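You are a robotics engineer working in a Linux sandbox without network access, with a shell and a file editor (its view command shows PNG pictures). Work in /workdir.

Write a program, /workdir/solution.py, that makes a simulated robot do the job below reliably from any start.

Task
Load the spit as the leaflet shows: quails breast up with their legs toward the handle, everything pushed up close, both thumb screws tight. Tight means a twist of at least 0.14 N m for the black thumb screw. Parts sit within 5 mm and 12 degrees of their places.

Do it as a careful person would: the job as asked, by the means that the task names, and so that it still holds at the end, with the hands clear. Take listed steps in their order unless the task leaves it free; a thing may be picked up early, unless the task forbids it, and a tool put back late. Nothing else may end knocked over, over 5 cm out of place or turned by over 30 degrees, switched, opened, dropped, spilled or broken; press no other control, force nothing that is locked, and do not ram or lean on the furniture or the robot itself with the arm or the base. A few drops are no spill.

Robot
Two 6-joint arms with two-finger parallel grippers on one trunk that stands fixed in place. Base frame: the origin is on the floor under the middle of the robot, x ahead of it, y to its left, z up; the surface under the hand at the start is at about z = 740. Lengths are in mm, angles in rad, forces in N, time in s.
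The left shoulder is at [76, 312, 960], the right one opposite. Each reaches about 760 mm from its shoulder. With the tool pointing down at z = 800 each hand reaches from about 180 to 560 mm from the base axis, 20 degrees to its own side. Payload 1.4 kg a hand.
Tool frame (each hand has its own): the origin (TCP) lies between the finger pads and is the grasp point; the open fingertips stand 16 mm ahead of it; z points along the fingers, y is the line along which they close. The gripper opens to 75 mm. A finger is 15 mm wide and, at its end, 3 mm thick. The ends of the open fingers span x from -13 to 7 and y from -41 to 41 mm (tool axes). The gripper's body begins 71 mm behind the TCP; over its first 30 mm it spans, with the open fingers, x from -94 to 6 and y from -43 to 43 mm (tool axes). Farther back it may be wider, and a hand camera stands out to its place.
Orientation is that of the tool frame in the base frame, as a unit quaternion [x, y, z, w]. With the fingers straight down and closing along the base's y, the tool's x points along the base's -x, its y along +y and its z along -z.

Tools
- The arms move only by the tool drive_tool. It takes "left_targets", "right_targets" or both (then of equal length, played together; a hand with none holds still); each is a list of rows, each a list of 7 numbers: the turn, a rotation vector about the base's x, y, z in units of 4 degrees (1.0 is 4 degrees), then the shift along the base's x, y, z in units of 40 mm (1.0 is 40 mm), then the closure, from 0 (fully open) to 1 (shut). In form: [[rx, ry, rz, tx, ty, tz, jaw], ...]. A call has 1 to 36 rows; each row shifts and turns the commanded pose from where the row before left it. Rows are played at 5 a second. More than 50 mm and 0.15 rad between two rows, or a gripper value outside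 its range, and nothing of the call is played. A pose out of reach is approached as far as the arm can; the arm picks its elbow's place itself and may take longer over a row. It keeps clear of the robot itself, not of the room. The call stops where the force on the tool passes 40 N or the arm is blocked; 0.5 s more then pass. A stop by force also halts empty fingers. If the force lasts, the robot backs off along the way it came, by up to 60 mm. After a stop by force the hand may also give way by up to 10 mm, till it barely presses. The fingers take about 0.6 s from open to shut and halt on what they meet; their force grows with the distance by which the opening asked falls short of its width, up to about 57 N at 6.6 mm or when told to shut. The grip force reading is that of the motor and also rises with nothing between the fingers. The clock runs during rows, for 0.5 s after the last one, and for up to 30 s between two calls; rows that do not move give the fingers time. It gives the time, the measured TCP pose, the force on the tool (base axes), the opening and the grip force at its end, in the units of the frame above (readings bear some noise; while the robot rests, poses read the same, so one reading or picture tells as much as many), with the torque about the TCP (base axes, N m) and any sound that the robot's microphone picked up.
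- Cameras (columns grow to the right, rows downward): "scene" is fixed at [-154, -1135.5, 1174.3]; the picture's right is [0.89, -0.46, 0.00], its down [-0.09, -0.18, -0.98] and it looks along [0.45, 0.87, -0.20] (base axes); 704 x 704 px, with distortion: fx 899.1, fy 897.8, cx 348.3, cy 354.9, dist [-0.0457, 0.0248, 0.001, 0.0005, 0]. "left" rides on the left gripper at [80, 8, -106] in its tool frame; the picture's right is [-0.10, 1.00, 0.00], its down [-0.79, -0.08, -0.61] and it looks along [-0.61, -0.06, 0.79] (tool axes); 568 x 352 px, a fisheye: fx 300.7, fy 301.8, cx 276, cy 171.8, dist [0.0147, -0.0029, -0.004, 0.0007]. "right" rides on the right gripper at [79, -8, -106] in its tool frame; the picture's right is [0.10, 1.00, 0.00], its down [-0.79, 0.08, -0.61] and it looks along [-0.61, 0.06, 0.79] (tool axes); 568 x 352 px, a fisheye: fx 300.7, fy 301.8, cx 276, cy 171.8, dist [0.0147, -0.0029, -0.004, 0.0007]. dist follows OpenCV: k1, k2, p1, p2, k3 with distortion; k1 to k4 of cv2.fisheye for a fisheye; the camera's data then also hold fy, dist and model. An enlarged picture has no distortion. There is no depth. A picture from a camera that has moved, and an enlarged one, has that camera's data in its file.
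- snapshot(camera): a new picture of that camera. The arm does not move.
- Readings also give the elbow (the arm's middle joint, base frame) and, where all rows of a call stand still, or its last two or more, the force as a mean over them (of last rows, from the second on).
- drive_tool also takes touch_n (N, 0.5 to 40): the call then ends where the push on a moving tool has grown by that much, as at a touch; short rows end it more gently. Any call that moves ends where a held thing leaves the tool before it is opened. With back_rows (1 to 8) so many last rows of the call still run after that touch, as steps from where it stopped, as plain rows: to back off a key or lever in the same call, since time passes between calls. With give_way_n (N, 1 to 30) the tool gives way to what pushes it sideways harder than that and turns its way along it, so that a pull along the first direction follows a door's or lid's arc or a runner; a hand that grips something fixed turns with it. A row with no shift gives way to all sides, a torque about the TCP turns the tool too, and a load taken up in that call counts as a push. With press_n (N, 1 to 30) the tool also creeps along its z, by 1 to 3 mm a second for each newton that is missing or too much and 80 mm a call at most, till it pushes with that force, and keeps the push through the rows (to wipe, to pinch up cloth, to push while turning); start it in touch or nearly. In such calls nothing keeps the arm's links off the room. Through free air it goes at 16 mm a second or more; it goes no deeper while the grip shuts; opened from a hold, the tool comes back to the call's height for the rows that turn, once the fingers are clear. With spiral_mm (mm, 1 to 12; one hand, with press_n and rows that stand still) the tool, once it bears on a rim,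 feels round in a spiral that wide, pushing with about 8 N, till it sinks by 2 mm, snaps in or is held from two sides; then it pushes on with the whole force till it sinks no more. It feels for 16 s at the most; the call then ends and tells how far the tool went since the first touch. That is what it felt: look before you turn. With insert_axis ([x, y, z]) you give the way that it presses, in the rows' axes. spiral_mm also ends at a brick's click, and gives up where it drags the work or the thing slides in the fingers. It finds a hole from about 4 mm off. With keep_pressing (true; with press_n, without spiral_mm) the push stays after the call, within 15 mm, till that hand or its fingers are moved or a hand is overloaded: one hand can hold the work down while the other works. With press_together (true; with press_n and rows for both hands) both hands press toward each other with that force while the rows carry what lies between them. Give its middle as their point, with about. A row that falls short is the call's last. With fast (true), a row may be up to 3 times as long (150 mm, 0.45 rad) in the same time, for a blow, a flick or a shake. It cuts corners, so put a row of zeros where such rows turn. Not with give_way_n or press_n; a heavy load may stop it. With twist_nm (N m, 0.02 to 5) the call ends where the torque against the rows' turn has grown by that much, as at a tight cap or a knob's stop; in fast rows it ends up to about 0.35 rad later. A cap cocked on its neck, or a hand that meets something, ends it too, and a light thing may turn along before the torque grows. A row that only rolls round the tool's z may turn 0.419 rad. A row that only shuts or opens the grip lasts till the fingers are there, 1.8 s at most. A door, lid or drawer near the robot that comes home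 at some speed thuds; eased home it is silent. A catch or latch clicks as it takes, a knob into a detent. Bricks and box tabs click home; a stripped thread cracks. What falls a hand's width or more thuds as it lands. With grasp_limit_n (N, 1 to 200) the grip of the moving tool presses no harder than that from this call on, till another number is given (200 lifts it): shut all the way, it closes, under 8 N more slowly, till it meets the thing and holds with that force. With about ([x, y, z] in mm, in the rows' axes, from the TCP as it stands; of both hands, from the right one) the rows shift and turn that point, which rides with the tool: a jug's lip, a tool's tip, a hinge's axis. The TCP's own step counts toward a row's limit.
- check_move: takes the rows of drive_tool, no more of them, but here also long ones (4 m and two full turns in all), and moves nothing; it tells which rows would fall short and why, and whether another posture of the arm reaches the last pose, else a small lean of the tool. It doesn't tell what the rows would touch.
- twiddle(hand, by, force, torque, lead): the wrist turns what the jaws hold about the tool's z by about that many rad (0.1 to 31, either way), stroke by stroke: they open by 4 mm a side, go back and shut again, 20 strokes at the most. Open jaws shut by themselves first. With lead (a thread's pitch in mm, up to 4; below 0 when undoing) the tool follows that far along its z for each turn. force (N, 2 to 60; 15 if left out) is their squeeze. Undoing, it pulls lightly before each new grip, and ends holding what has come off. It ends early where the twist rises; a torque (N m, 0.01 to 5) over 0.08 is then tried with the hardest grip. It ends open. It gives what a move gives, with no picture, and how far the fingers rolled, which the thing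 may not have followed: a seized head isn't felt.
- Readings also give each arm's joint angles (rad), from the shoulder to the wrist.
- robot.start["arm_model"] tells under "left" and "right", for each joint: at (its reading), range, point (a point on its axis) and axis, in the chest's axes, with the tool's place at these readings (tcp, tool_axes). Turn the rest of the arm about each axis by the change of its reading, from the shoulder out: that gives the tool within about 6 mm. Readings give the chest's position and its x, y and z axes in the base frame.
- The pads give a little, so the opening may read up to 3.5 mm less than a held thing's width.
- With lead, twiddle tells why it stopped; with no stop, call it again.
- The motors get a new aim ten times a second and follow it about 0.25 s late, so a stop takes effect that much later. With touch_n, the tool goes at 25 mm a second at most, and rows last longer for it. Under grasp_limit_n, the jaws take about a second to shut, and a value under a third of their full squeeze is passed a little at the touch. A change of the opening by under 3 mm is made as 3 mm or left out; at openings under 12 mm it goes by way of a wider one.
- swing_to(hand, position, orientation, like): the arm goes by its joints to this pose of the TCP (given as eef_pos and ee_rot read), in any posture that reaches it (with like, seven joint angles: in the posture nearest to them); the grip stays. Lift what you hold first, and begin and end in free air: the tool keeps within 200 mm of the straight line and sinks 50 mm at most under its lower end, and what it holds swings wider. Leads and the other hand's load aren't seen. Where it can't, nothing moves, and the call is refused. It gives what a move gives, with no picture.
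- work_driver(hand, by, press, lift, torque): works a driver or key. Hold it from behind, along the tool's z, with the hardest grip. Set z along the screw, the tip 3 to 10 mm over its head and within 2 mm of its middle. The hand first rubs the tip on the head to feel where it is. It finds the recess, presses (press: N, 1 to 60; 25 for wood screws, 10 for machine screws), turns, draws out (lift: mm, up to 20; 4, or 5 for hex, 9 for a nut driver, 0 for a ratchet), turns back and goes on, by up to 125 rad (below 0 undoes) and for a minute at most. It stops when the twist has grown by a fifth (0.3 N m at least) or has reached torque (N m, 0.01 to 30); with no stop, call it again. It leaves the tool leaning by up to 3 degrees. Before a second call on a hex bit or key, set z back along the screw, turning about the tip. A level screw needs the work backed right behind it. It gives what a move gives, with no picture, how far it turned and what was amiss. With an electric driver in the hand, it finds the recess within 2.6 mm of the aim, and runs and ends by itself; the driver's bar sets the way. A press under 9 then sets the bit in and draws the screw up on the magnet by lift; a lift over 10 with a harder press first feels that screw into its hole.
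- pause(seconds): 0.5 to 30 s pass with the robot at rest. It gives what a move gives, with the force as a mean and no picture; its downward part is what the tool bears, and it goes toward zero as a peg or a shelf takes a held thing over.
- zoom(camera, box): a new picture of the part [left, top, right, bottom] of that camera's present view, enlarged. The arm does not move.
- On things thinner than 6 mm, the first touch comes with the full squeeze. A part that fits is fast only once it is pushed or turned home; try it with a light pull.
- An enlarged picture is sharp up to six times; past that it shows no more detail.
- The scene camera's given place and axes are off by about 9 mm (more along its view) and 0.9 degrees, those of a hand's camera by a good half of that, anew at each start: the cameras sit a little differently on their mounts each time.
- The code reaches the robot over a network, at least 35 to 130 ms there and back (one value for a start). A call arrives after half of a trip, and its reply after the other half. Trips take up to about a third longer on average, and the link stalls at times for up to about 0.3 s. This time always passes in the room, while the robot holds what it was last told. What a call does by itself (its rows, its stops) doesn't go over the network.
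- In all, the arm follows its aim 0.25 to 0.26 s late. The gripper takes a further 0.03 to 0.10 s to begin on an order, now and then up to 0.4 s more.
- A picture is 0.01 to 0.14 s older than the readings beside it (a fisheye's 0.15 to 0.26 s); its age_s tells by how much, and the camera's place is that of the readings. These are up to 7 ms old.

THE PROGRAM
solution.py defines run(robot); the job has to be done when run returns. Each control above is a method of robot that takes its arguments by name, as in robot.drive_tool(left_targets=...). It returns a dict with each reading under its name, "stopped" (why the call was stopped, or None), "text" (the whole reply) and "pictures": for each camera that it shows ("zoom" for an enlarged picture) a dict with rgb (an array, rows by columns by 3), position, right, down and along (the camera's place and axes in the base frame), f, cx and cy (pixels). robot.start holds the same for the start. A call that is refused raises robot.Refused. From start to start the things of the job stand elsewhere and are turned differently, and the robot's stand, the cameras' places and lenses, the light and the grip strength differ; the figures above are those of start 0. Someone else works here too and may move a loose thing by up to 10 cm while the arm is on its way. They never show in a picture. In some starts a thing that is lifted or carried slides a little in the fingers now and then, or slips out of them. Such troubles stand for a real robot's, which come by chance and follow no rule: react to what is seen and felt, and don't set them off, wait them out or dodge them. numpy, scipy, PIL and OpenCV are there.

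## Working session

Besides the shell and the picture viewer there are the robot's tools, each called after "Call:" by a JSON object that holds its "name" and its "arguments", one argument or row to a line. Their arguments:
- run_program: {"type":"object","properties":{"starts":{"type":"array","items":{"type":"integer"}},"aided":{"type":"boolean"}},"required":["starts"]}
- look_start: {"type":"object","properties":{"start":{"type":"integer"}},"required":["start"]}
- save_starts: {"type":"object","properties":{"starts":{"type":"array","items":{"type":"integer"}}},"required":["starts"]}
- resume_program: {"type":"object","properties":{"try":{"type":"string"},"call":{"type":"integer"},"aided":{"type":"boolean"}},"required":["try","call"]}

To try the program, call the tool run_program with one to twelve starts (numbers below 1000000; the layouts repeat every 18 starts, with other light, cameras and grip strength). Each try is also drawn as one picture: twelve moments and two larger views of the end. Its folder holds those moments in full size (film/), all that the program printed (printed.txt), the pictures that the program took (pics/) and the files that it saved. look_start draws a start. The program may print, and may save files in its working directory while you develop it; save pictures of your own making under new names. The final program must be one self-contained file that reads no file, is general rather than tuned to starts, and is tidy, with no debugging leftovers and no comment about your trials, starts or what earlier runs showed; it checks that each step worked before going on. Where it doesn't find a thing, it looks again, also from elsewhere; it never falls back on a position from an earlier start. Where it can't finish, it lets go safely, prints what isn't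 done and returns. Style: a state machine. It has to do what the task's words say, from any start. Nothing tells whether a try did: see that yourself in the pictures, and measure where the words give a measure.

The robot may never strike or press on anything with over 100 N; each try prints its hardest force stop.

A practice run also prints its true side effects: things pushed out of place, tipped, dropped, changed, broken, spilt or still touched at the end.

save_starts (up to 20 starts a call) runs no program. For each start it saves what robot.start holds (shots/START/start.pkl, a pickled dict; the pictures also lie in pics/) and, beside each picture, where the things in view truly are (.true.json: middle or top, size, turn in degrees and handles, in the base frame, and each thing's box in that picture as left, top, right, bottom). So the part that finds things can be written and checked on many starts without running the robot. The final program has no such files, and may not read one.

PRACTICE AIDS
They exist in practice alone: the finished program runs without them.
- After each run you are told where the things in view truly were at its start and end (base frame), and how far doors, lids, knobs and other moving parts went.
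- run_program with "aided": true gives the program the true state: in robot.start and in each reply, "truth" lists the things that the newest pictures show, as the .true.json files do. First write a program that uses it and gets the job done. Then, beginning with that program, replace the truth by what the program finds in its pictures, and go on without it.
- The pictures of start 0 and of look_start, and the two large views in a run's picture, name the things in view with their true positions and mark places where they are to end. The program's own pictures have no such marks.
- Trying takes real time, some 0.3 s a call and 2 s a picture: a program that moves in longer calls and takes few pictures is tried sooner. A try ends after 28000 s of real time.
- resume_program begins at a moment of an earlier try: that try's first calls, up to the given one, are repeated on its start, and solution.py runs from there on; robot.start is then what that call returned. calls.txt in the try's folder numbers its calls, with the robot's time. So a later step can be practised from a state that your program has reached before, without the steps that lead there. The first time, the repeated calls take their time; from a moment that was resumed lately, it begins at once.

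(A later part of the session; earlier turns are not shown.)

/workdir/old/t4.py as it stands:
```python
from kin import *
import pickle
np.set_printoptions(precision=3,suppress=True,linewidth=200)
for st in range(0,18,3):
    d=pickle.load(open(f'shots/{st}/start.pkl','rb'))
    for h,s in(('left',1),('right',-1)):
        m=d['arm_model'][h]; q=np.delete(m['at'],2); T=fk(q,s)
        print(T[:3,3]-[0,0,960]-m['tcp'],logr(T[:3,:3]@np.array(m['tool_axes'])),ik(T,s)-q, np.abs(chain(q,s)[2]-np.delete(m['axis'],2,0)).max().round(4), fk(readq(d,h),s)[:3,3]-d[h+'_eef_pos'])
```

```bash
cd /workdir; cat src/k_rod.py src/l_screws.py
```

```text
# ---------------------------------------------------------------------------
# Working along the rod (s: mm from the collar)
# ---------------------------------------------------------------------------
Step = collections.namedtuple("Step", "name seat flip entry")
Step.__doc__ = """entry: how far before its seat a part meets the tines or the quail before it."""
LEAFLET_STEPS = [Step("bearing", 12, UNTURNED, 0), Step("end fork", 35, UNTURNED, 0), Step("quail", 93, UNTURNED, 35),
                 Step("double fork", 147, UNTURNED, 20), Step("quail", 201, UNTURNED, 35),
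                 Step("double fork", 255, UNTURNED, 20), Step("quail", 309, UNTURNED, 35),
                 Step("end fork", 367, HALF_TURN, 20), Step("handle", 428, UNTURNED, 0)]
QUAIL_REAR_WALLS, QUAIL_SAG, TIPPED = 29.0, 1.5, 0.2


class Loader(Finder):
    """Threading parts onto the rod and pushing them home."""

    def __init__(self, robot):
        super().__init__(robot)
        self.loaded = []

    @property
    def along(self):
        return self.rod.T[:3, 0]

    def slot(self, s, aside=0.0, height=0.0):
        return self.rod.T @ pose(None, (s, aside, height))

    def on_rod(self, T):
        return inverse(self.rod.T) @ T

    def station(self, T):
        return self.on_rod(T)[0, 3]

    def roll(self, T):
        return np.arcsin(self.on_rod(T)[2, 1])

    def across_sight(self, eye):
        return unit(np.cross(eye - self.rod.place, self.along))

    def rod_error(self, view, s, covers):
        """How far across the line of sight a view shows the rod from its known place."""
        stations = np.arange(max(s - 130, 2), min(s + 130, self.length - POINT_LENGTH), 1.5)
        across, shifts = self.across_sight(view.eye), np.arange(-22, 23) * 0.25
        eye, scores, lines = apply(inverse(self.rod.T), view.eye), -0.004 * shifts ** 2, 0
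        for corner in square(0, 4, 4):
            points = apply(self.rod.T, stations[:, None] * EX + corner)
            keep = view.shows(view.project(points), 4) & ((eye * corner).max() > 20)
            for thing in covers:
                keep[keep] = ~thing.hides(points[keep], view.eye, 1.5)
            if keep.sum() >= 7:
                pixels = view.project(points[keep, None] + shifts[:, None] * across)
                normals = unit(view.project(points[keep] + self.along) - view.project(points[keep]))[:, ::-1] * [1, -1]
                slopes = sample(view.slopes(max(0.9, 0.3 * view.scale(points[keep].mean(0)))), pixels)
                strength = norm(np.einsum("nskc,nk->nsc", slopes.reshape(*pixels.shape, 3), normals))
                crest = strength / np.maximum(cv2.dilate(strength, np.ones((1, 7), np.uint8)), 1e-6)
                scores += (crest ** 2 * strength ** 2 / (strength ** 2 + FAINT_EDGE ** 2)).mean(0)
                lines += 1
        return across * shifts[scores.argmax()] * (lines > 1 and scores.max() > 0.45 * lines)

    def sight(self, arm, threaded):
        """Measures where the held part is against the rod, and takes the difference into the grasp."""
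        view = self.check_hold(arm, may_pivot=not threaded)
        T = arm.held_pose
        T = shifted(T, -self.rod_error(view, self.station(T), self.loaded + [Thing("", arm.held.shape, T)]))
        if threaded:
            inward = np.cross(self.along, self.across_sight(view.eye))
            T = shifted(T, inward * (-0.8 * QUAIL_SAG - self.on_rod(T)[2, 3]) / inward[2])
        arm.grasp = inverse(T) @ arm.tool

    def anchor(self, arm):
        """Takes into the grasp that the rod runs through the middle of the held part."""
        T = arm.held_pose
        arm.grasp = inverse(pose(T[:3, :3], self.slot(self.station(T))[:3, 3])) @ arm.tool

    def stops(self, step):
        """Where a part waits before the point, and where it is safely on the rod."""
        lead = -apply(step.flip, kind_of(step.name).shape.corners)[:, 0].min()
        return self.length + lead + 22, max(self.length - 32, step.seat)

    def can_pass(self, arm, tool, width, name, margin=0.09):
        """Whether a hand at work on the rod reaches a pose, can draw back from it, and clears what lies on the table."""
        ignored = [thing for thing in self.world.things if thing.low[2] > TABLE + 40 or thing is arm.held or
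                   (name == "handle" and thing.name in PARTS)]
        return all(arm.reach(backed(tool, back), margin) is not None for back in (0, 25)) and \
            self.world.gap(hand_at(tool, width + 8), ignored, 5.0) > 2.5

    def rod_mounts(self, step):
        kind, mounts = kind_of(step.name), []
        waiting, safe = self.stops(step)
        for arm, option in itertools.product(self.arms, kind.mounts):
            if all(self.can_pass(arm, self.slot(s) @ option.T, option.width, step.name, 0.1)
                   for s in np.linspace(waiting, safe - 8, 4)):
                flips = [step.flip @ alike for alike in kind.alike]
                mounts += [Mount(arm, option._replace(T=inverse(flip) @ option.T), flip) for flip in flips]
        return mounts

    def thread(self, arm, step, flip):
        """Brings the held part over the rod's point."""
        waiting, safe = self.stops(step)
        mouth = self.length + kind_of(step.name).half
        self.go(arm, self.slot(waiting) @ flip @ arm.grasp)
        for lift, roll in ((0, 0), (2.5, 0.1), (-2.5, -0.1)):
            arm.glide(self.slot(mouth + 9) @ flip @ arm.grasp)
            self.sight(arm, False)
            start = self.slot(mouth + 5, 0, lift) @ pose(turn(roll * EX)) @ flip @ arm.grasp
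            arm.glide(start, 5)
            arm.settle(start, 1.3, 4, [self.along])
            if arm.slide(start, -self.along, 28, 4, 10) > 24:
                arm.slide(self.slot(mouth - 23) @ flip @ arm.grasp, -self.along, mouth - 23 - safe, 6, 25)
                if self.station(arm.held_pose) < safe + 15:
                    return
        if step.name == "handle":  # Its outside does not tell how its square socket lies: the other way, then.
            arm.grasp = pose(turn(np.pi / 4 * EX)) @ arm.grasp
        raise Trouble("the %s does not go onto the rod" % step.name)

    def farthest(self, arm, option, width, name, s, goal):
        """How far toward the goal an arm can take a grip, given in the rod's frame."""
        while s > goal and self.can_pass(arm, self.slot(max(s - 4, goal)) @ option, width, name):
            s -= 4
        return max(s, goal)

    def best_reach(self, thing, options, s, goal):
        """The arm and the grip that get a part farthest toward the goal, and how far that is."""
        skip, ranked = [self.rod, thing] + self.loaded, []
        for arm, option in itertools.product(self.arms, options):
            cost = grip_cost(self.world, arm, self.slot(s), option, skip)
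            if np.isfinite(cost):
                end = self.farthest(arm, option.T, option.width, thing.name, s, goal)
                if self.world.gap(hand_at(self.slot(end) @ option.T, option.width + 8), skip, 3.0) > 2:
                    ranked.append((cost + 0.04 * (end - goal) + (end > goal), len(ranked), arm, option, end))
        if not ranked or min(ranked)[4] > max(s - 8, goal):
            raise Trouble("no hand reaches the %s on the rod" % thing.name)
        return min(ranked)[2:]

    def regrip(self, thing, step, flip):
        """Takes hold of a part that is on the rod; returns the arm."""
        seen, s, soft = thing.T, self.station(thing.T), step.name == "quail"
        arm, option, _ = self.best_reach(thing, kind_of(step.name).mounts, s, min(s, step.seat - 6))
        option = option._replace(T=inverse(flip) @ option.T, spare=18 if soft or s > step.seat + 22 else 9)
        thing.put(self.slot(s, *self.on_rod(seen)[1:3, 3] * soft) @ flip)
        self.take(arm, thing, option, look=False)
        if soft:
            arm.grasp = inverse(seen) @ arm.tool
            self.sight(arm, True)
        else:
            arm.grasp = option.T
        return arm

    def upright(self, arm, flip):
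        """The held part's turn in the rod's frame, set straight; a quail that has tipped keeps its roll."""
        roll = self.roll(arm.held_pose)
        return pose(turn(roll * EX)) if arm.held.name == "quail" and abs(roll) > TIPPED else flip

    def carry(self, arm, step, flip):
        """Takes the held part along the rod; tells whether this hand can go on to its seat."""
        soft, s = step.name == "quail", self.station(arm.held_pose)
        if not soft:
            self.anchor(arm)
        elif abs(self.roll(arm.held_pose)) > TIPPED:
            return False
        end = self.farthest(arm, flip @ arm.grasp, arm.width, step.name, s, step.seat - 6)
        stop = max(end, step.seat + (step.entry + 8 if step.entry else -6 if step.name == "handle" else 16))
        if s > stop + 3:
            arm.slide(self.slot(s, 0, -QUAIL_SAG * soft) @ flip @ arm.grasp, -self.along, s - stop, 6, free=s - step.seat)
        return end <= step.seat + (-2 if soft else 6) and self.station(arm.held_pose) < stop + 10

    def tines_aside(self, distance):
        """How far to the side the last part loaded points, at a distance behind its middle."""
        T = self.on_rod(self.loaded[-1].T)
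        return T[1, 3] * (self.loaded[-1].name == "quail") + distance * T[1, 0] / T[0, 0]

    def spike(self, arm, step):
        """Pushes the held quail onto the tines before it and up to its seat, feeling to both sides if need be."""
        first, aside = step.seat + step.entry + 6, 0.0
        if self.station(arm.held_pose) > first - 16:
            for offset in (0, 2.2, -2.2, 4.4, -4.4, 1.1, -1.1, 6.6, -6.6):
                aim = self.slot(first, self.tines_aside(44) + offset, -QUAIL_SAG)
                arm.glide(aim @ arm.grasp, 6)
                if offset in (0, 4.4, 1.1):
                    self.sight(arm, True)
                arm.settle(aim @ arm.grasp, 0.9, 4, [self.along, EZ])
                if arm.slide(aim @ arm.grasp, -self.along, 22, 3, 11) > 18:
                    aside = 0.5 * offset
                    break
            else:
                raise Trouble("the tines do not go into the quail")
        arm.grasp = pose(None, aside * EY) @ arm.grasp
        s = self.station(arm.held_pose)
        arm.slide(self.slot(s, 0, -QUAIL_SAG) @ arm.grasp, -self.along, s - step.seat + 8, 4, 12)

    def stab(self, arm, step, flip):
        """Pushes the held fork's tines into the quail before it, as far as the finger between them allows."""
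        first = step.seat + step.entry + 6
        for offset in (0, 2, -2, 4, -4, 1, -1):
            pointing = pose(turn(-np.clip((self.tines_aside(QUAIL_REAR_WALLS) + offset) / 42, -0.12, 0.12) * EZ - 0.015 * EY))
            self.anchor(arm)
            arm.glide(self.slot(first) @ pointing @ flip @ arm.grasp, 6)
            self.anchor(arm)
            start = self.slot(first) @ pointing @ flip @ arm.grasp
            arm.settle(start, 0.9, 4, self.rod.T[:3, :3].T)
            self.anchor(arm)
            start = self.slot(first) @ pointing @ flip @ arm.grasp
            if arm.slide(start, -self.along, first - step.seat - 7, 3, 10) > first - step.seat - 12:
                return
        raise Trouble("the tines do not go into the quail")

    def leave_on_rod(self, arm, flip, seated):
        """Lets go of a part on the rod. A quail tips unless it is first set down on the rod's middle."""
        soft = arm.held.name == "quail"
        if soft:
            arm.glide(shifted(arm.tool, -2.5 * EZ), 3, load=np.r_[np.zeros(5), -1.0])
            if not seated:
                self.sight(arm, True)
            s, _, height = self.on_rod(arm.held_pose)[:3, 3]
            goal = self.slot(s, -0.8 * arm.tool[:3, 2] @ self.rod.T[:3, 1], height) @ self.upright(arm, flip) @ arm.grasp
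            if norm(difference(goal, arm.tool)[3:]) > 3:
                arm.glide(goal, 4)
            arm.settle(goal, 1.2, 3, [self.along])
        self.let_go(arm, 22 if soft else 6 if seated else 10)

    def push_home(self, thing, step, flip, force):
        """Pushes a part along the rod with the tips of the shut fingers until it stops."""
        for _ in range(3):
            s = self.station(thing.T) + 8
            arm, option, end = self.best_reach(thing, fingertips(step.name), s, step.seat - 9)
            start = self.slot(s) @ option.T
            self.use(arm, 0)
            self.go(arm, backed(start, 25))
            arm.glide(start, 8)
            arm.settle(start, 1.5, 3, [self.along])
            got = arm.slide(start, -self.along, s - end, force, 12, free=s - step.seat - 3)
            thing.put(self.slot(s - got) @ flip)
            arm.withdraw(7 * self.along - 4 * arm.tool[:3, 2])
            arm.withdraw(-25 * arm.tool[:3, 2])
            if got < s - end - 3 or end < step.seat - 4:
                return

    def measure_on_rod(self, things, reach=8):
        """Looks at neighbouring parts on the rod; the last of them may be reach mm from where it is thought to be."""
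        ends = [self.station(things[0].T) - kind_of(things[0].name).half,
                self.station(things[-1].T) + kind_of(things[-1].name).half]
        middle, size = self.slot(np.mean(ends))[:3, 3], ends[1] - ends[0] + 60 + 2 * reach
        covers = list(dict.fromkeys(self.loaded + things))
        views = self.close_views(middle, size, 2, covers + [self.rod], wishes=[unit(self.rod.T[:3, 1] - 1.1 * EZ), -EZ])
        for view in views:
            view.T = shifted(view.T, -self.rod_error(view, np.mean(ends), covers))
        for thing in things[::-1]:
            soft, seen = thing.name == "quail", self.on_rod(thing.T)
            flip = max((a @ b for a in (UNTURNED, HALF_TURN) for b in QUARTER_ROLLS), key=lambda T: np.trace(T.T @ seen))
            guesses = [self.slot(seen[0, 3], -15 * roll * soft, -QUAIL_SAG * soft) @ pose(turn(yaw * EZ) @ turn(roll * EX)) @ flip
                       for yaw in (0, -0.08, 0.08) for roll in ((0, -0.4, 0.4) if soft else (0,))]
            self.world.screen(views, thing.place, view_size(thing) / 2, [thing] + [self.rod] * soft)
            T, found = locate(thing.name, guesses, grid([reach, 4 * soft, 0], 1.0) @ self.rod.T[:3, :3].T, views,
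                              (0.1, 0.02, 0.07, 4, 3 if soft else 0.5, 1 if soft else 0.5))
            if found < 0.75 * kind_of(thing.name).sure:
                raise Missing("the %s is not seen on the rod" % thing.name)
            thing.put(T)

    def sits_level(self, thing):
        T = self.on_rod(thing.T)
        return thing.name != "quail" or (abs(self.roll(thing.T)) < TIPPED and abs(T[1, 3]) < 3.8 and abs(T[1, 0]) < 0.14)


# ---------------------------------------------------------------------------
# The thumb screws
# ---------------------------------------------------------------------------
LEAD_IN, THREAD_TRAVEL, PITCH = 3.5, 4.7, 0.8
AZIMUTHS = np.arange(-16, 16) * np.pi / 16


class Screwer(Loader):
    """Standing the thumb screws in the end forks' bosses and turning them tight."""

    def screw_mounts(self, world, fork):
        kind, mounts = kind_of("screw"), []
        for arm, option in itertools.product(self.arms, kind.mounts):
            if self.best_azimuth(world, arm, fork, option)[0] < 4:
                mounts += [Mount(arm, option._replace(T=inverse(flip) @ option.T), flip) for flip in kind.alike]
        return mounts

    def best_azimuth(self, world, arm, fork, option):
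        """The cost of standing a screw in the fork's boss from the best side, and that side."""
        knob, skip = apply(fork.T, (0, 0, BOSS_TOP + SCREW_REACH)), (fork, arm.held)
        low, high = ([grip_cost(world, arm, standing(knob + lift * EZ, azimuth), option, skip) for azimuth in AZIMUTHS]
                     for lift in (-LEAD_IN, 16))
        costs = np.maximum(low, np.maximum(np.roll(high, 2), np.roll(high, -2)))
        return costs.min(), AZIMUTHS[costs.argmin()]

    def find_boss(self, fork, views, held, spread):
        """Measures an end fork from views taken by the hand that holds a screw."""
        for view, screw in zip(self.world.screen(views, fork.place, 40, [fork, held[0]]), held[1]):
            view.screens.append(screw)
        T, found = locate(fork.name, [fork.T], grid([4, 2, 2], 1.0) @ fork.T[:3, :3].T, views, spread)
        if found < 0.3:
            raise Trouble("the end fork's boss is not seen")
        return T

    def insert(self, arm, fork, flip):
        """Stands the held screw in the fork's boss."""
        cost, azimuth = self.best_azimuth(self.world, arm, fork, Grip(flip @ arm.grasp, arm.width, 0))
        if not np.isfinite(cost):
            raise Trouble("the screw is not held well for the boss")
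        top = apply(fork.T, BOSS_TOP * EZ)

        def over(height, swing=0.0):
            return standing(top + (SCREW_REACH + height) * EZ, azimuth + swing) @ flip @ arm.grasp

        def look():
            views.append(arm.zoom(top, 80))
            screws.append(Thing("", SCREW, arm.held_pose))

        views, screws = [], []
        for swing in (0.4, -0.4, 0.0):
            self.go(arm, over(16, swing))
            look()
        T = self.find_boss(fork, views, (arm.held, screws), (0.05, 0.01, 0.05, 3, 2, 2))
        top = apply(T, BOSS_TOP * EZ)
        outward = np.array([np.cos(azimuth), np.sin(azimuth), 0])
        for offset in (0, 1.2, -1.2, 2.4, -2.4, 0.6, -0.6, 1.8, -1.8, 3.4, -3.4):
            arm.glide(over(4), 5)
            self.check_hold(arm)
            look()
            seen = apply(self.find_boss(fork, views[-1:], (arm.held, screws[-1:]), (0.02, 0.01, 0.02, 2, 1, 2)), BOSS_TOP * EZ)
            top = seen + outward * (outward @ (top - seen))
            start = shifted(over(2), offset * outward)
            arm.settle(start, 0.6, 6, [EZ])
            if arm.slide(start, -EZ, 4.5 + LEAD_IN, 1.5, 3) > 2 + 0.6 * LEAD_IN:
                return
        raise Trouble("the screw does not go into the boss")

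    def measure_screw(self, screw, fork):
        """Looks at a screw in its boss and returns how deep its tip is in."""
        views = self.views_of(screw, 3)
        T, found = locate("screw", [screw.T], grid([5, 5, 6], 1.0), views, (0.01, 0.1, 0.1, 3, 3, 3))
        if found < kind_of("screw").sure:
            raise Missing("the screw does not stand in its boss")
        screw.put(T)
        self.world.screen(views, fork.place, 40, [fork])
        T, found = locate(fork.name, [fork.T], grid([4, 2, 2], 1.0) @ fork.T[:3, :3].T, views, (0.08, 0.02, 0.05, 3, 2, 2))
        if found > 0.3:
            fork.put(T)
        return BOSS_TOP - apply(inverse(fork.T) @ screw.T, SCREW_REACH * EX)[2]

    def best_swing(self, screw, fork):
        """The arm, the grip and the azimuths of the longest clear stroke round the knob."""
        strokes = []
        for arm, tilt in itertools.product(self.arms, (0.15, 0.3, 0.5, 0.7, 0.9, 1.1)):
            option, run = knob_grip(tilt)._replace(spare=12), []
            for azimuth in np.r_[AZIMUTHS[::-1], AZIMUTHS[::-1] - 2 * np.pi]:
                T = standing(screw.place - 2 * EZ, azimuth)
                run = run + [azimuth] if grip_cost(self.world, arm, T, option, (screw, fork)) < 3 else []
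                strokes.append((min(len(run), 15) - 4 * tilt, len(strokes), arm, option, run[-15:]))
        _, _, arm, option, run = max(strokes)
        if len(run) < 4:
            raise Trouble("no hand can turn the screw")
        return arm, option, run[0], run[-1]

    def tighten(self, screw, fork, strokes=60):
        """Turns a screw stroke by stroke, until it twice holds against the twist."""
        arm, option, first, last = self.best_swing(screw, fork)
        knob, held_up = screw.place.copy(), 0

        def arc(start, end, step):
            return [arm.reach(standing(knob, start + (end - start) * share) @ option.T, 0.0)
                    for share in eased(abs(end - start) / step)]

        def azimuth():
            y = arm.tool[:3, 1]
            return first - (first + 1 - np.arctan2(-y[0], y[1])) % (2 * np.pi) + 1

        self.use(arm, option.width + option.spare)
        self.go(arm, backed(standing(knob, first) @ option.T, APPROACH))
        arm.glide(standing(knob, first) @ option.T, 8)
        for _ in range(strokes):
            arm.settle(standing(knob, first) @ option.T, 1.0, 3, [EZ])
            arm.set_fingers(0, grasp_limit_n=30)
            if abs(arm.width + 1 - option.width) > 3:
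                raise Trouble("the fingers missed the screw's knob")
            arm.follow(arc(first, max(last, first - 0.8), 0.05) if held_up else arc(first, last, 0.1), twist_nm=0.25)
            turned_by = first - azimuth()
            held_up = (held_up + 1 if turned_by < 0.5 else 1) if arm.stopped else 0
            knob[2] = max(knob[2] - PITCH * turned_by / (2 * np.pi), screw.place[2] - THREAD_TRAVEL)
            arm.set_fingers(option.width + option.spare)
            if not arm.in_step:
                arm.regain_aim()
            if held_up == 2:
                break
            arm.follow(arc(azimuth(), first, 0.125))
        screw.put(pose(screw.T[:3, :3], knob))
        arm.withdraw(-35 * arm.tool[:3, 2])
        return held_up == 2
```

```bash
cd /workdir; cat src/m_job.py; cat exp9.py exp_common.py build.sh
```

```text
# ---------------------------------------------------------------------------
# The job as a state machine: each state is a method that returns the next state
# ---------------------------------------------------------------------------
class Job(Screwer):
    def __init__(self, robot):
        super().__init__(robot)
        self.views = self.part = self.arm = self.flip = None
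        self.robot, self.screws, self.counts = robot, [], collections.Counter()

    @property
    def step(self):
        return LEAFLET_STEPS[len(self.loaded)] if len(self.loaded) < len(LEAFLET_STEPS) else None

    @property
    def fork(self):
        """The end fork that gets the next screw."""
        return [thing for thing in self.loaded if thing.name == "end fork"][len(self.screws)]

    def loose(self, *names):
        return [thing for thing in self.world.named(*names) if thing not in self.loaded + self.screws]

    def finished_world(self):
        world = copy.copy(self.world)
        world.things = world.things + [Thing(step.name, kind_of(step.name).shape, self.slot(step.seat) @ step.flip)
                                       for step in LEAFLET_STEPS[len(self.loaded):]]
        return world

    def mounts_for(self, name):
        """The grips for the next part of a kind."""
        if name == "screw":
            world = self.finished_world()
            forks = [thing for thing in world.named("end fork") if thing.low[2] > TABLE + 40]
            return self.screw_mounts(world, max(forks, key=lambda fork: fork.place[1] * (-1 if self.screws else 1)))
        return self.rod_mounts(next(step for step in LEAFLET_STEPS[len(self.loaded):] if step.name == name))

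    def transfer(self, thing, mounts):
        """Lays a part where, and how, it can be taken for the spit."""
        takes = sorted(itertools.islice(ways_to_take(self.world, self.arms, thing), 24), key=lambda take: take.cost)[:8]
        if not takes:
            raise Trouble("no hand gets at the %s" % thing.name)
        take, T = plan_transfer(self.world, self.finished_world(), takes, thing, mounts)
        self.arm = take.arm
        self.lift(take.arm, thing, take.grip)
        self.put_down(take.arm, T)

    def on_spit(self, T):
        """Whether the part at work, at T, is on the rod or, for a screw, in its boss."""
        if self.part.name == "screw":
            return self.step is None and norm(apply(T, (SCREW_REACH - 4) * EX) - apply(self.fork.T, BOSS_TOP * EZ)) < 3.5
        s, *aside = self.on_rod(T)[:3, 3]
        return norm(aside) < 16 and s < self.length - 8

    def free_hands(self):
        """Leaves what a hand holds on the spit, or lays it on the table, and draws the hand back."""
        for arm in self.arms:
            if not arm.in_step:
                arm.regain_aim()
            if arm.held and self.on_spit(arm.held_pose):
                self.let_go(arm, 12)
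            elif arm.held:
                s, *aside = self.on_rod(arm.held_pose)[:3, 3]
                arm.withdraw(max(self.length + 70 - s, 1) * self.along if norm(aside) < 16 else 12 * EZ)
                takes = [Take(0, arm, Grip(arm.grasp, arm.width, 0, 11))]
                self.put_down(arm, plan_transfer(self.world, self.world, takes, arm.held, self.mounts_for(arm.held.name))[1])
            elif self.world.arm_gap(arm, arm.q) < 10:
                arm.set_fingers(min(max(arm.opening, arm.width + 10), FULL_OPENING))
                arm.withdraw(-APPROACH * arm.tool[:3, 2])

    def set_level(self, quail):
        """Sets a loaded quail back on the middle of the rod."""
        self.arm = self.regrip(quail, LEAFLET_STEPS[self.loaded.index(quail)], UNTURNED)
        self.leave_on_rod(self.arm, UNTURNED, False)

    def count(self, what, limit):
        """Counts how often something is tried at the present step."""
        key = what, len(self.loaded), len(self.screws)
        self.counts[key] += 1
        if self.counts[key] > limit:
            raise Stuck("too many tries to " + what)
        return self.counts[key]

    def enter(self, state):
        """Runs one state and returns the next."""
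        try:
            try:
                return getattr(self, state)()
            except (Trouble, self.robot.Refused) as trouble:
                print("Trouble in state %s: %s" % (state, trouble))
                if isinstance(trouble, Dropped):
                    self.upset.add(self.part.name)
                self.count("recover", 8)
                return "recover"
        except Stuck as reason:
            print("Giving up:", reason)
            return "give_up"

    # -- states
    def survey(self):
        self.views = self.look_round()
        return "find_parts"

    def find_parts(self):
        self.take_stock(self.chart_table(self.views), trusting=True)
        self.views = None
        self.level()
        self.measure_rod()
        return "search" if self.lacking() else "clear"

    def search(self):
        self.look_again()
        if self.lacking():
            raise Missing("not found: " + ", ".join(self.lacking()))
        return "clear"

    def clear(self):
        """Moves the parts that the loaded spit would put out of reach."""
        later = self.finished_world()
        for thing in self.loose(*PARTS) if self.step else ():
            if thing.name != "bearing" and thing.gap(Thing("", ROD, shifted(self.rod.T, -60 * EZ)), 110.0) < 110:
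                mounts = self.mounts_for(thing.name)
                takes = itertools.islice(ways_to_take(later, self.arms, thing), 12)
                if best_mount(later, thing, thing.T, mounts)[0] > 3 and not any(take.cost < 2.5 for take in takes):
                    self.part = thing
                    self.observe(thing)
                    self.transfer(thing, mounts)
        return "fetch"

    def fetch(self):
        """Takes the next part with a grip that will do for the spit."""
        if len(self.screws) == 2:
            return "finish"
        name = self.step.name if self.step else "screw"
        mounts = self.mounts_for(name)
        if not mounts:
            raise Trouble("no hand can bring the %s to the spit" % name)
        self.part = part = min(self.loose(name), key=lambda thing: min(best_mount(self.world, thing, thing.T, mounts)[0], 5))
        for patience in (3.5, 4.5, np.inf, np.inf):
            self.observe(part)
            cost, mount = best_mount(self.world, part, part.T, mounts)
            if cost < patience:
                self.arm, self.flip = mount.arm, mount.flip
                self.lift(self.arm, part, mount.grip)
                self.check_hold(self.arm)
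                return "mount" if self.step else "set_screw"
            self.transfer(part, mounts)
        raise Trouble("the %s does not come to lie within reach" % name)

    def mount(self):
        self.thread(self.arm, self.step, self.flip)
        return "advance"

    def advance(self):
        """Takes the held part as far along the rod as this hand can."""
        step, arm = self.step, self.arm
        arrives = self.carry(arm, step, self.flip)
        if arrives and step.name == "quail":
            self.spike(arm, step)
        elif arrives and step.entry:
            self.stab(arm, step, self.flip)
        self.leave_on_rod(arm, self.flip, arrives)
        if step.name in ("quail", "handle"):
            return "inspect"
        return "change_hands" if step.entry and not arrives else "push"

    def change_hands(self):
        self.count("take the part along the rod", 7)
        self.arm = self.regrip(self.part, self.step, self.flip)
        return "advance"

    def push(self):
        self.push_home(self.part, self.step, self.flip, min(5 * self.count("push the part home", 6), 25))
        return "inspect"

    def inspect(self):
        """Looks where the part sits on the rod and decides what it still needs."""
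        step, part = self.step, self.part
        before = self.loaded[-1:] if self.station(part.T) < step.seat + 50 else []
        self.measure_on_rod(before + [part])
        short = self.station(part.T) - step.seat
        if before:
            short -= self.station(before[0].T) - LEAFLET_STEPS[len(self.loaded) - 1].seat
        if before and not self.sits_level(before[0]):
            self.count("level the quail", 4)
            self.set_level(before[0])
            return "inspect"
        if short < 1.7 + 0.6 * self.count("seat the part", 12) and self.sits_level(part):
            self.loaded.append(part)
            return "fetch" if self.step else "review"
        return "change_hands" if step.name == "quail" or (step.entry and short > 12) else "push"

    def review(self):
        """Before the screws lock the forks: do all the quails still sit level?"""
        for quail in self.loaded[6:1:-2]:
            self.measure_on_rod([quail], 4)
            while not self.sits_level(quail):
                self.count("level the quail", 6)
                self.set_level(quail)
                self.measure_on_rod([quail], 4)
        return "fetch"

    def set_screw(self):
        self.insert(self.arm, self.fork, self.flip)
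        self.let_go(self.arm, 14)
        return "turn_screw"

    def turn_screw(self):
        self.measure_screw(self.part, self.fork)
        if not self.tighten(self.part, self.fork):
            raise Trouble("the screw does not get tight")
        if self.measure_screw(self.part, self.fork) < LEAD_IN + THREAD_TRAVEL - 1.5:
            raise Trouble("the screw is not all the way in")
        self.screws.append(self.part)
        return "fetch"

    def recover(self):
        """After a trouble: frees the hands and finds out what has become of the part at work."""
        if self.rod is None or self.views:
            return "survey"
        self.free_hands()
        part = self.part
        if part not in self.loose(*PARTS):
            return "search" if self.lacking() else "review" if part in self.loaded[8:] else "clear"
        try:
            if not self.on_spit(part.T):
                if part.low[2] > TABLE + 15:
                    part.put(settled(part.name, part.T))
                self.observe(part, 3)
                return "clear"
            if self.step:
                self.measure_on_rod([part], 30)
                return "inspect"
            self.measure_screw(part, self.fork)
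            return "turn_screw"
        except Missing:
            self.world.things.remove(part)
            self.look_near(part.place)
            return "search" if self.lacking() else "clear"

    def give_up(self):
        for attempt in (self.free_hands, self.lower_and_open, self.finish):
            with contextlib.suppress(Trouble, self.robot.Refused):
                attempt()
        left = [step.name for step in LEAFLET_STEPS[len(self.loaded):]] + ["thumb screw"] * (2 - len(self.screws))
        print("Not done:", ", ".join(left) or "drawing the hands back")

    def lower_and_open(self):
        for arm in self.arms:
            if arm.held:
                arm.slide(arm.tool, -EZ, arm.tool[2, 3] - TABLE, 2.0)
                self.let_go(arm, 12)

    def finish(self):
        for arm in self.arms:
            self.world.travel(arm, PARKED)


def run(robot):
    job, state = Job(robot), "survey"
    while state:
        state = job.enter(state)

STOP_AT=None; MAX_TROUBLES=4; SHORT=[[272.8, 440.9, 1009.6],[247.5, 479.0, 1010.8],[265.7, 457.6, 1010.6]]; LIMIT=6300
def shorten():
    global LEAFLET_STEPS
    log('SHORT'); del LEAFLET_STEPS[2:7]
    LEAFLET_STEPS[2]=LEAFLET_STEPS[2]._replace(entry=0)
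    def push(self):
        if len(self.loaded)==2: return 'inspect'
        self.push_home(self.part,self.step,self.flip,min(5*self.count("push the part home",6),25)); return 'inspect'
    def inspect(self,old=Job.inspect):
        if len(self.loaded)<2: return old(self)
        self.measure_on_rod(self.loaded[2:]+[self.part]); self.loaded.append(self.part); return 'fetch'
    Job.push,Job.inspect=push,inspect
def run(robot):
    spy(); robot,saved=restore(robot)
    job,state=saved or (Job(robot),'survey')
    if not saved: job.short=any(norm(np.subtract(robot.start['left_eef_pos'],p))<.3 for p in SHORT)
    if job.short: shorten()
    troubles=0; T0=time.time()
    try:
      while state and state!=STOP_AT:
        t0=time.time(); log('STATE',state,job.step.name if job.step else 'screw')
        state=job.enter(state); troubles+=state=='recover'
        if state not in('find_parts','finish',None): checkpoint(robot,'%s (%.0fs)'%(state,time.time()-t0),(job,state))
        if troubles>MAX_TROUBLES or time.time()-T0>LIMIT: print('cut off'); break
    except Exception: print(traceback.format_exc()[-500:]); log(traceback.format_exc())
    finally: log('SPENT %.0f'%(time.time()-T0),time.process_time(),dict(SPENT)); print('loaded',len(job.loaded),'screws',len(job.screws))

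import pickle,time,os,sys,glob,traceback
np.set_printoptions(precision=1,suppress=True,linewidth=220,formatter={'float_kind':lambda x:'%.1f'%x})
def flat(p,yaw): return pose(turn([0,0,yaw]),p)
def show(T): return '%s x%s z%s'%(T[:3,3],np.round(T[:3,0]*57.3,1),np.round(T[:3,2]*57.3,1))
def dif(A,B):
    d=difference(A,B); return 'r%s d%s'%(d[:3]*57.3,d[3:])
def overlay(v,items=()):
    im=v.rgb[...,::-1].copy()
    for shape,T in items:
        for a in edges_in_view(shape,T,v)[1]: cv2.circle(im,tuple(int(x) for x in a*8),8,(0,0,255),-1,cv2.LINE_AA,3)
    return im
def pic(name,v,items=()): cv2.imwrite(name+'.png',overlay(v,items))
def montage(ims,n=3,size=400,name='m.png'):
    m=[cv2.resize(cv2.imread(i) if isinstance(i,str) else i if isinstance(i,np.ndarray) else i.rgb[...,::-1],(size,size)) for i in ims]; m+=[m[0]*0]*(-len(m)%n)
    cv2.imwrite(name,np.vstack([np.hstack(m[i:i+n]) for i in range(0,len(m),n)]))
SPENT=collections.defaultdict(lambda:np.zeros(3)); LOG=[]; ROBOT=[None]
def log(*a):
    r=ROBOT[0]
    with open('log.txt','a') as f: print('%4d'%(r.calls if r else 0),*a,file=f)
class Proxy:
    def __init__(s,r,calls=0): s.r=r; s.calls=calls; s.start=r.start; s.Refused=r.Refused; s.last=s.read=r.start; s.truth=r.start.get('truth',[]); ROBOT[0]=s
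    def __getattr__(s,n):
        f=getattr(s.r,n)
        def g(**k):
            s.calls+=1; t0=time.time(); before=s.last.get('time',0); s.last=f(**k); SPENT[n]+=np.array([1,time.time()-t0,s.last.get('time',before)-before])
            if 'left_width' in s.last: s.read=s.last
            if s.last.get('truth'): s.truth=s.last['truth']
            odd={a:b for a,b in s.last.items() if (a=='stopped' and b) or 'reach' in a or 'sound' in a or 'hear' in a}
            if odd: log('!!',n,str(odd)[:250])
            return s.last
        return g
def save(path,obj):
    class P(pickle.Pickler):
        def persistent_id(s,o):
            if isinstance(o,Proxy): return 'robot'
            if isinstance(o,type) and globals().get(o.__name__) is o: return o.__name__
            if isinstance(o,Shape):
                for k,v in globals().items():
                    if v is o: return k
    with open(path,'wb') as f: P(f,2).dump(obj)
def load_state(path,robot=None):
    class U(pickle.Unpickler):
        def persistent_load(s,p): return robot if p=='robot' else globals()[p]
    return U(open(path,'rb')).load()
def key_of(r): return '%.1f_%d'%(r['time'],round(sum(r['left_joint angles'])*1e3+sum(r['right_joint angles'])*1e3))
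def checkpoint(robot,name,state):
    r=robot.last if 'left_joint angles' in robot.last else robot.pause(seconds=.5)
    save('/workdir/state/%s.pkl'%key_of(r),(robot.calls,state)); log('CHECK',name,'call',robot.calls,'t',r['time'])
def restore(robot):
    p=Proxy(robot)
    if robot.start['time']<1: return p,None
    path='/workdir/state/%s.pkl'%key_of(robot.start)
    if not os.path.exists(path):
        path=min(glob.glob('/workdir/state/*.pkl'),key=lambda f:abs(float(os.path.basename(f).split('_')[0])-robot.start['time'])+.1*abs(int(f[:-4].split('_')[1])-int(key_of(robot.start).split('_')[1]))); print('nearest',path,key_of(robot.start))
    p.calls,state=load_state(path,p); return p,state
TRUE_NAME={'bearing':'bearing','end fork':'end fork','double fork':'double','quail':'raw quail','handle':'handle','screw':'black'}
def true_near(name,P):
    c=[t for t in ROBOT[0].truth if TRUE_NAME.get(name,name) in t['name']] if ROBOT[0] else []
    if not c: return ''
    t=min(c,key=lambda t:norm(np.array(t['centre'])-P)); return 'TRUE %s y%d t%d'%([int(x) for x in t['centre']],t['yaw'],t['tilt'])
def spy():
    G=globals()
    def wrap(owner,name,after):
        f=owner[name] if isinstance(owner,dict) else getattr(owner,name)
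        def g(*a,**k):
            t0=time.time(); r=f(*a,**k); after(r,time.time()-t0,*a,**k); return r
        owner.__setitem__(name,g) if isinstance(owner,dict) else setattr(owner,name,g)
    def located(r,dt,name,guesses,shifts,views,spread):
        T,f=r; who=sys._getframe(2).f_code.co_name
        if who not in('fit_at_spot','take_stock') or (len(guesses)<9 and f>.35 and len(views)<4): log(' ',who,name,'%.2f'%f,T[:3,3],'y%.1f'%np.degrees(np.arctan2(T[1,0],T[0,0])),dif(inverse(guesses[len(guesses)//2*(who=='fit_at_spot')])@T,np.eye(4)),true_near(name,T[:3,3]))
        if len(views)>3: return
        thin=[copy.copy(v) for v in views]
        for v in thin: v.rgb=None; v.blind=np.packbits(v.blind)
        if hasattr(views[0],'call') and (who!='fit_at_spot' or len(guesses)<9): save('f%04d_%s_%s.pkl'%(ROBOT[0].calls,who,name[:2]),dict(name=name,guesses=guesses,shifts=shifts.astype(np.float32),views=thin,spread=spread,T=T,f=f,truth=true_near(name,T[:3,3])))
        if who=='fit_at_spot' and (len(guesses)>9 or f<.4): return
        cv2.imwrite('f%04d_%s.jpg'%(ROBOT[0].calls,who),np.hstack([cv2.resize(overlay(v,[(kind_of(name).shape,T)]),(400,400)) for v in views[:3]]))
    wrap(G,'locate',located)
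    wrap(Arm,'_view',lambda v,dt,*a:setattr(v,'call',ROBOT[0].calls))
    wrap(Arm,'slide',lambda r,dt,arm,start,d,dist,limit,*a,**k:log('  slide',arm.name,'%.1f/%.1f'%(r,dist),dif(arm.tool,shifted(start,r*d)),arm.width))
    wrap(Arm,'settle',lambda r,dt,arm,goal,tol=1,*a,**k:log('  settle miss %.1f'%r,dif(arm.tool,goal),sys._getframe(2).f_code.co_name) if r>1.5*tol else 0)
    wrap(Loader,'rod_error',lambda r,dt,*a:log('  rod_error',r))
    wrap(Loader,'sight',lambda r,dt,j,arm,th:log('  sight',show(j.on_rod(arm.held_pose)),'roll %.0f'%(57.3*j.roll(arm.held_pose))))
    wrap(Loader,'best_reach',lambda r,dt,j,thing,o,s,goal:log('  best_reach',r[0].name,show(r[1].T),'from %.0f to %.0f goal %.0f'%(s,r[2],goal),'%.1fs'%dt))
    wrap(G,'plan_transfer',lambda r,dt,*a:log('  transfer',r[0].arm.name,'c%.1f'%r[0].cost,show(r[0].grip.T),'to',show(r[1]),'%.1fs'%dt))
    wrap(Hands,'take',lambda r,dt,j,arm,thing,o,**k:log('  took',arm.name,thing.name,arm.width,show(o.T)))
    wrap(G,'best_mount',lambda r,dt,*a:log('  best_mount %.1f'%r[0],a[1].name,a[1].place) if sys._getframe(2).f_code.co_name in('fetch','clear') else 0)
    wrap(Finder,'identify',lambda r,dt,j,spot,names,vs:log('  identify',len(vs),spot[:2],len(names),'%.2f %.2f'%r[:2],r[2].name,r[2].place) if r[0]>.4 or len(vs)==3 else 0)
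    wrap(Finder,'measure_rod',lambda r,dt,j:log('  rod',show(j.rod.T),j.length))
    wrap(Loader,'measure_on_rod',lambda r,dt,j,ts,*a:[log('  on rod',t.name,show(j.on_rod(t.T)),'roll %.0f'%(57.3*j.roll(t.T)),true_near(t.name,t.place)) for t in ts])
    wrap(Screwer,'measure_screw',lambda r,dt,j,t,f:log('  sunk %.1f'%r,show(t.T),show(f.T),true_near('screw',t.place)))
    wrap(Screwer,'best_swing',lambda r,dt,*a:log('  swing',r[0].name,show(r[1].T),r[2:],'%.1fs'%dt))
    wrap(Screwer,'best_azimuth',lambda r,dt,*a:log('  azimuth',r) if sys._getframe(2).f_code.co_name=='insert' else 0)
    follow=Arm.follow
    def followed(arm,path,*a,**k):
        b=arm.tool; follow(arm,path,*a,**k)
        if 'twist_nm' in k: log('  stroke',dif(arm.tool,b),arm.torque*100,arm.width,arm.stopped)
    Arm.follow=followed
    let_go=Hands.let_go
    def letting(j,arm,spare):
        t=arm.held; up=t.name=='quail' and j.rod and j.on_spit(arm.held_pose)
        log('  let_go',t.name,show(j.on_rod(arm.held_pose)))
        if up and ROBOT[0].truth: ROBOT[0].snapshot(camera=arm.name); log('    before',true_near(t.name,arm.held_pose[:3,3]),'rod',j.rod.place,j.slot(j.station(arm.held_pose))[:3,3])
        let_go(j,arm,spare)
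        if up and ROBOT[0].truth: ROBOT[0].snapshot(camera=arm.name); log('    after',true_near(t.name,t.place))
    Hands.let_go=letting
    trouble=Trouble.__init__
    def troubled(e,*a):
        trouble(e,*a); log('TROUBLE',type(e).__name__,*a,[f.name for f in traceback.extract_stack()[-9:-1] if f.name not in('g','enter','run')])
    Trouble.__init__=troubled
View.__setstate__=lambda s,d:s.__dict__.update({k:v for k,v in d.items() if k not in('_slopes','maps')})
#!/bin/bash
# lib.py = library + development helpers; solution.py = that + an experiment file
cd /workdir; cat src/[a-z]_*.py exp_common.py > lib.py; cat lib.py $1 > solution.py; python3 -m py_compile solution.py
```

```bash
cd /workdir; cat layouts.py dev.py t4.py e.py; ls; ls runs | tail -30; nproc; free -g
```

```text
from dev import *
import json,glob
class A:
    def __init__(s,name,side): s.name=name; s.side=side; s.base=np.eye(4); s.offsets=np.zeros(6); s.held=None; s.width=75
    reach=Arm.reach; tool_at=Arm.tool_at
def truth_of(s):
    seen={}
    return pickle.load(open(f'/workdir/surveys/seen.pkl','rb'))[s]
def job0(s): return pickle.load(open('/workdir/surveys/furniture.pkl','rb'))[s]['collar']
def layout(s,off=(0,0,0)):
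    job=Loader.__new__(Loader); job.arms=[A('left',1),A('right',-1)]; W=job.world=World(); job.loaded=[]; job.length=451.
    T=truth_of(s); tr=lambda n:[t for t in T if n in t['name']]
    def add(name,shape,t,yaw=0,loc=(0,0,0)):
        th=Thing(name,shape,flat(np.array(t['centre'])+off,deg(t['yaw']+yaw))@pose(None,loc)); W.things.append(th); return th
    add('bearing',BEARING,tr('bearing')[0])
    for t in tr('end fork'): add('end fork',END_FORK,t,0,(-17.5,0,-5))
    for t in tr('double'): add('double fork',DOUBLE_FORK,t)
    for t in tr('raw quail'): add('quail',QUAIL,t,0,(0,0,-5.5))
    for t in tr('handle'): add('handle',HANDLE,t)
    for t in tr('black'):
        J=load_state(f'/workdir/surveys/job{s}.pkl'); P=np.array(t['centre'])-job0(s)+J.rod.place; m=min(J.world.named('screw'),key=lambda k:norm(k.place-P))
        R=m.T[:3,:3] if norm(m.place-P)<50 else turn(np.pi/2*EY); W.things.append(Thing('screw',SCREW,pose(R,t['centre'])@pose(None,(-13.5,0,0))))
    qs=tr('raw quail'); add('tray',TRAY,tr('tray')[0] if tr('tray') else dict(centre=np.mean([q['centre'] for q in qs],0)-[0,0,24],yaw=np.mean([q['yaw'] for q in qs])-1)); h=add('holder',HOLDER,tr('holder')[0])
    F=pickle.load(open('/workdir/surveys/furniture.pkl','rb'))[s]; c=F['collar']+[0,0,1]; W.things.append(Thing('leaflet',LEAFLET,F['leaflet'])); W.border=F['border']
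    S=flat(np.array(c)+off,deg(-90)); job.rod=Thing('rod',ROD,S); W.things+=[Thing('stand',STAND,S),job.rod]
    return job
import os; os.environ.setdefault('OMP_NUM_THREADS','1')
from lib import *
import pickle,mont,sys,time
np.set_printoptions(precision=1,suppress=True,linewidth=220)
def V(d):
    v=View.__new__(View); v.__dict__.update(d); v._slopes={}; v.maps={}; return v
def tri(eyes,rays):
    A=np.eye(3)-rays[:,:,None]*rays[:,None,:]
    p=np.linalg.solve(A.sum(0),(A@eyes[...,None]).sum(0))[:,0]
    return p,norm((A@(p-eyes)[...,None])[...,0])
def load(run): return pickle.load(open(f'/workdir/runs/{run}/out.pkl','rb'))
def ip(u): return tuple(int(round(x)) for x in u)
class Fake: pass
def arms_of(D):
    rb=Fake(); rb.start=D['start']; arms=[Arm(rb,'left',1),Arm(rb,'right',-1)]
    for a in arms: a.calibration=D['cal'][a.name]
    return arms
def draw(v,items,scale=1):
    im=cv2.resize(v.rgb[...,::-1],None,fx=scale,fy=scale,interpolation=cv2.INTER_CUBIC)
    for shape,T in items:
        p,u,n=edges_in_view(shape,T,v)
        for a in u: cv2.circle(im,ip((a+.5)*scale*8-4),8,(0,0,255),-1,cv2.LINE_AA,3)
    return im
def flat(p,yaw): return pose(turn([0,0,yaw]),p)
def yawof(T): return np.degrees(np.arctan2(T[1,0],T[0,0]))
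def fit_each(shape,T,vs,spread):
    """fit per view shifts by moving each camera sideways"""
    out=[]
    for v in vs:
        Ti,f=fit(shape,T,[v],[1e-3]*3+[6,6,6],spans=(6,6,4,2.5,1.5,1,.8),view_slack=.01)
        d=Ti[:3,3]-T[:3,3]; ray=unit(T[:3,3]-v.eye); out.append(((d-ray*(d@ray)),d@ray,f))
    return out
def edge_score(shape,T,vs):
    tot=0;n=0
    for v in vs:
        Ti,_=fit(shape,T,[v],[.01]*3+[2,2,2],spans=(1.5,.8,.6),view_slack=.01)
        p,u,nn=edges_in_view(shape,Ti,v); s=v.scale(T[:3,3]); o,c=edge_offsets(v,u,nn,1.0*s)
        tot+=(c*np.exp(-(o/s/.35)**2)).sum(); n+=len(o)
    return tot/n
def tune(make,p,sets,step=.5,rounds=2):
    p=dict(p); sc=lambda p:np.mean([edge_score(make(**p),T,vs) for T,vs in sets]); best=sc(p)
    for r in range(rounds):
        for k in p:
            for s in (step,-step):
                while True:
                    q=dict(p); q[k]+=s; v=sc(q)
                    if v<=best: break
                    p,best=q,v
        print(round(best,3),p,flush=True); step/=2
    return p

import glob
def fitcase(path):
    D=load_state(path); folder=os.path.dirname(path)
    pics=sorted(glob.glob(folder+'/pics/*.png'),key=lambda f:int(os.path.basename(f).split('_')[0])); pics=[f for f in pics if not os.path.basename(f).startswith('000')]
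    calls=[int(l.split()[0]) for l in open(folder+'/calls.txt') if 'zoom' in l or 'snapshot' in l]; m=dict(zip(calls[::-1],pics[::-1]))
    for v in D['views']:
        v.rgb=cv2.imread(m[v.call])[...,::-1].copy(); v.blind=np.unpackbits(v.blind)[:v.rgb.shape[0]*v.rgb.shape[1]].reshape(v.rgb.shape[:2])>0
    return D
def job_at(t):
    f=min(glob.glob('/workdir/state/*.pkl')+glob.glob('/workdir/old/state043/*.pkl'),key=lambda f:abs(float(os.path.basename(f).split('_')[0])-t)); return load_state(f)[1][0]
def jobs(run):
    out={}
    for l in open(f'/workdir/runs/{run}/log.txt'):
        if ' CHECK ' in l:
            w=l.split(); c=int(w[w.index('call')+1]); t=float(w[-1])
            for f in glob.glob('/workdir/state/%.1f_*.pkl'%t):
                k,(j,s)=load_state(f)
                if k==c: out[c]=(j,s)
    return out
from layouts import *
# survey safety and planning times
low=1e9
for a,b in zip(SURVEY_JOINTS,SURVEY_JOINTS[1:]):
    for s in np.linspace(0,1,6):
        ps=hand_at(forward(a+(b-a)*s,1),75); low=min(low,min(p.low[2] for p in ps))
print('lowest',low)
for s in map(int,sys.argv[1:]):
    j0=layout(s); job=Job.__new__(Job); job.__dict__.update(j0.__dict__); job.screws=[]
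    later=job.finished_world()
    for t in job.loose(*os.environ.get('P',','.join(PARTS)).split(',')):
        t0=time.time(); m=job.mounts_for(t.name); t1=time.time()
        c=best_mount(later,t,t.T,m)[0]; takes=list(itertools.islice(ways_to_take(job.world,job.arms,t),24)); t2=time.time()
        out=''
        if c>3 and takes:
            takes=sorted(takes,key=lambda k:k.cost)[:8]
            try: k,T=plan_transfer(job.world,later,takes,t,m); out='-> %s c%.1f'%(T[:3,3],best_mount(later,t,settled(t.name,T),m)[0])
            except Trouble as e: out=str(e)
        print(s,t.name,t.place[:2],'mounts',len(m),'c%.1f'%c,'takes',len(takes),'%.1f'%min([k.cost for k in takes],default=99),out,'t %.1f %.1f %.1f'%(t1-t0,t2-t1,time.time()-t2),flush=True)
import glob
def files(): return sorted(glob.glob('/workdir/src/*.py'))
def sub(a,b,path=None,all=False):
    hits=[f for f in ([path] if path else files()) if a in open(f).read()]
    assert len(hits)==1 or (all and hits),(hits,a[:70])
    for f in hits:
        s=open(f).read(); assert all or s.count(a)==1,('many',a[:70]); open(f,'w').write(s.replace(a,b))
def cut(a,b,new):
    """replace from a up to (not including) b"""
    hits=[f for f in files() if a in open(f).read()]; assert len(hits)==1,(hits,a[:70])
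    s=open(hits[0]).read(); assert s.count(a)==1,('many',a); i=s.index(a); j=s.index(b,i+1) if b else len(s); open(hits[0],'w').write(s[:i]+new+s[j:])
__pycache__
build.sh
dev.py
e.py
exp5.py
exp6.py
exp7.py
exp8.py
exp9.py
exp_common.py
layouts.py
lib.py
lint.py
mj.py
mont.py
mp.py
o1.txt
o2.txt
old
pics
q1.py
q2.py
q3.py
q4.py
q5.py
q6.py
q7.py
runs
screw_dev.py
shots
show_truth.py
skills_dev.py
solution.py
src
start0
state
surveys
t1.py
t10.py
t11.py
t2.py
t3.py
t4.py
t5.py
t5m.py
t6.py
t7.py
t8.py
t9.py
v
038_start2
038_start3
038_start4
038_start5
038_start6
038_start7
038_start8
039_start10
039_start11
039_start12
039_start13
039_start14
039_start15
039_start16
039_start17
039_start9
040_start7
041_start7
042_start7
043_start7
044_start0
044_start10
044_start11
044_start2
044_start3
044_start4
044_start5
044_start6
044_start7
044_start8
2
               total        used        free      shared  buff/cache   available
Mem:               3           0           3           0           0           3
Swap:              0           0           0
```

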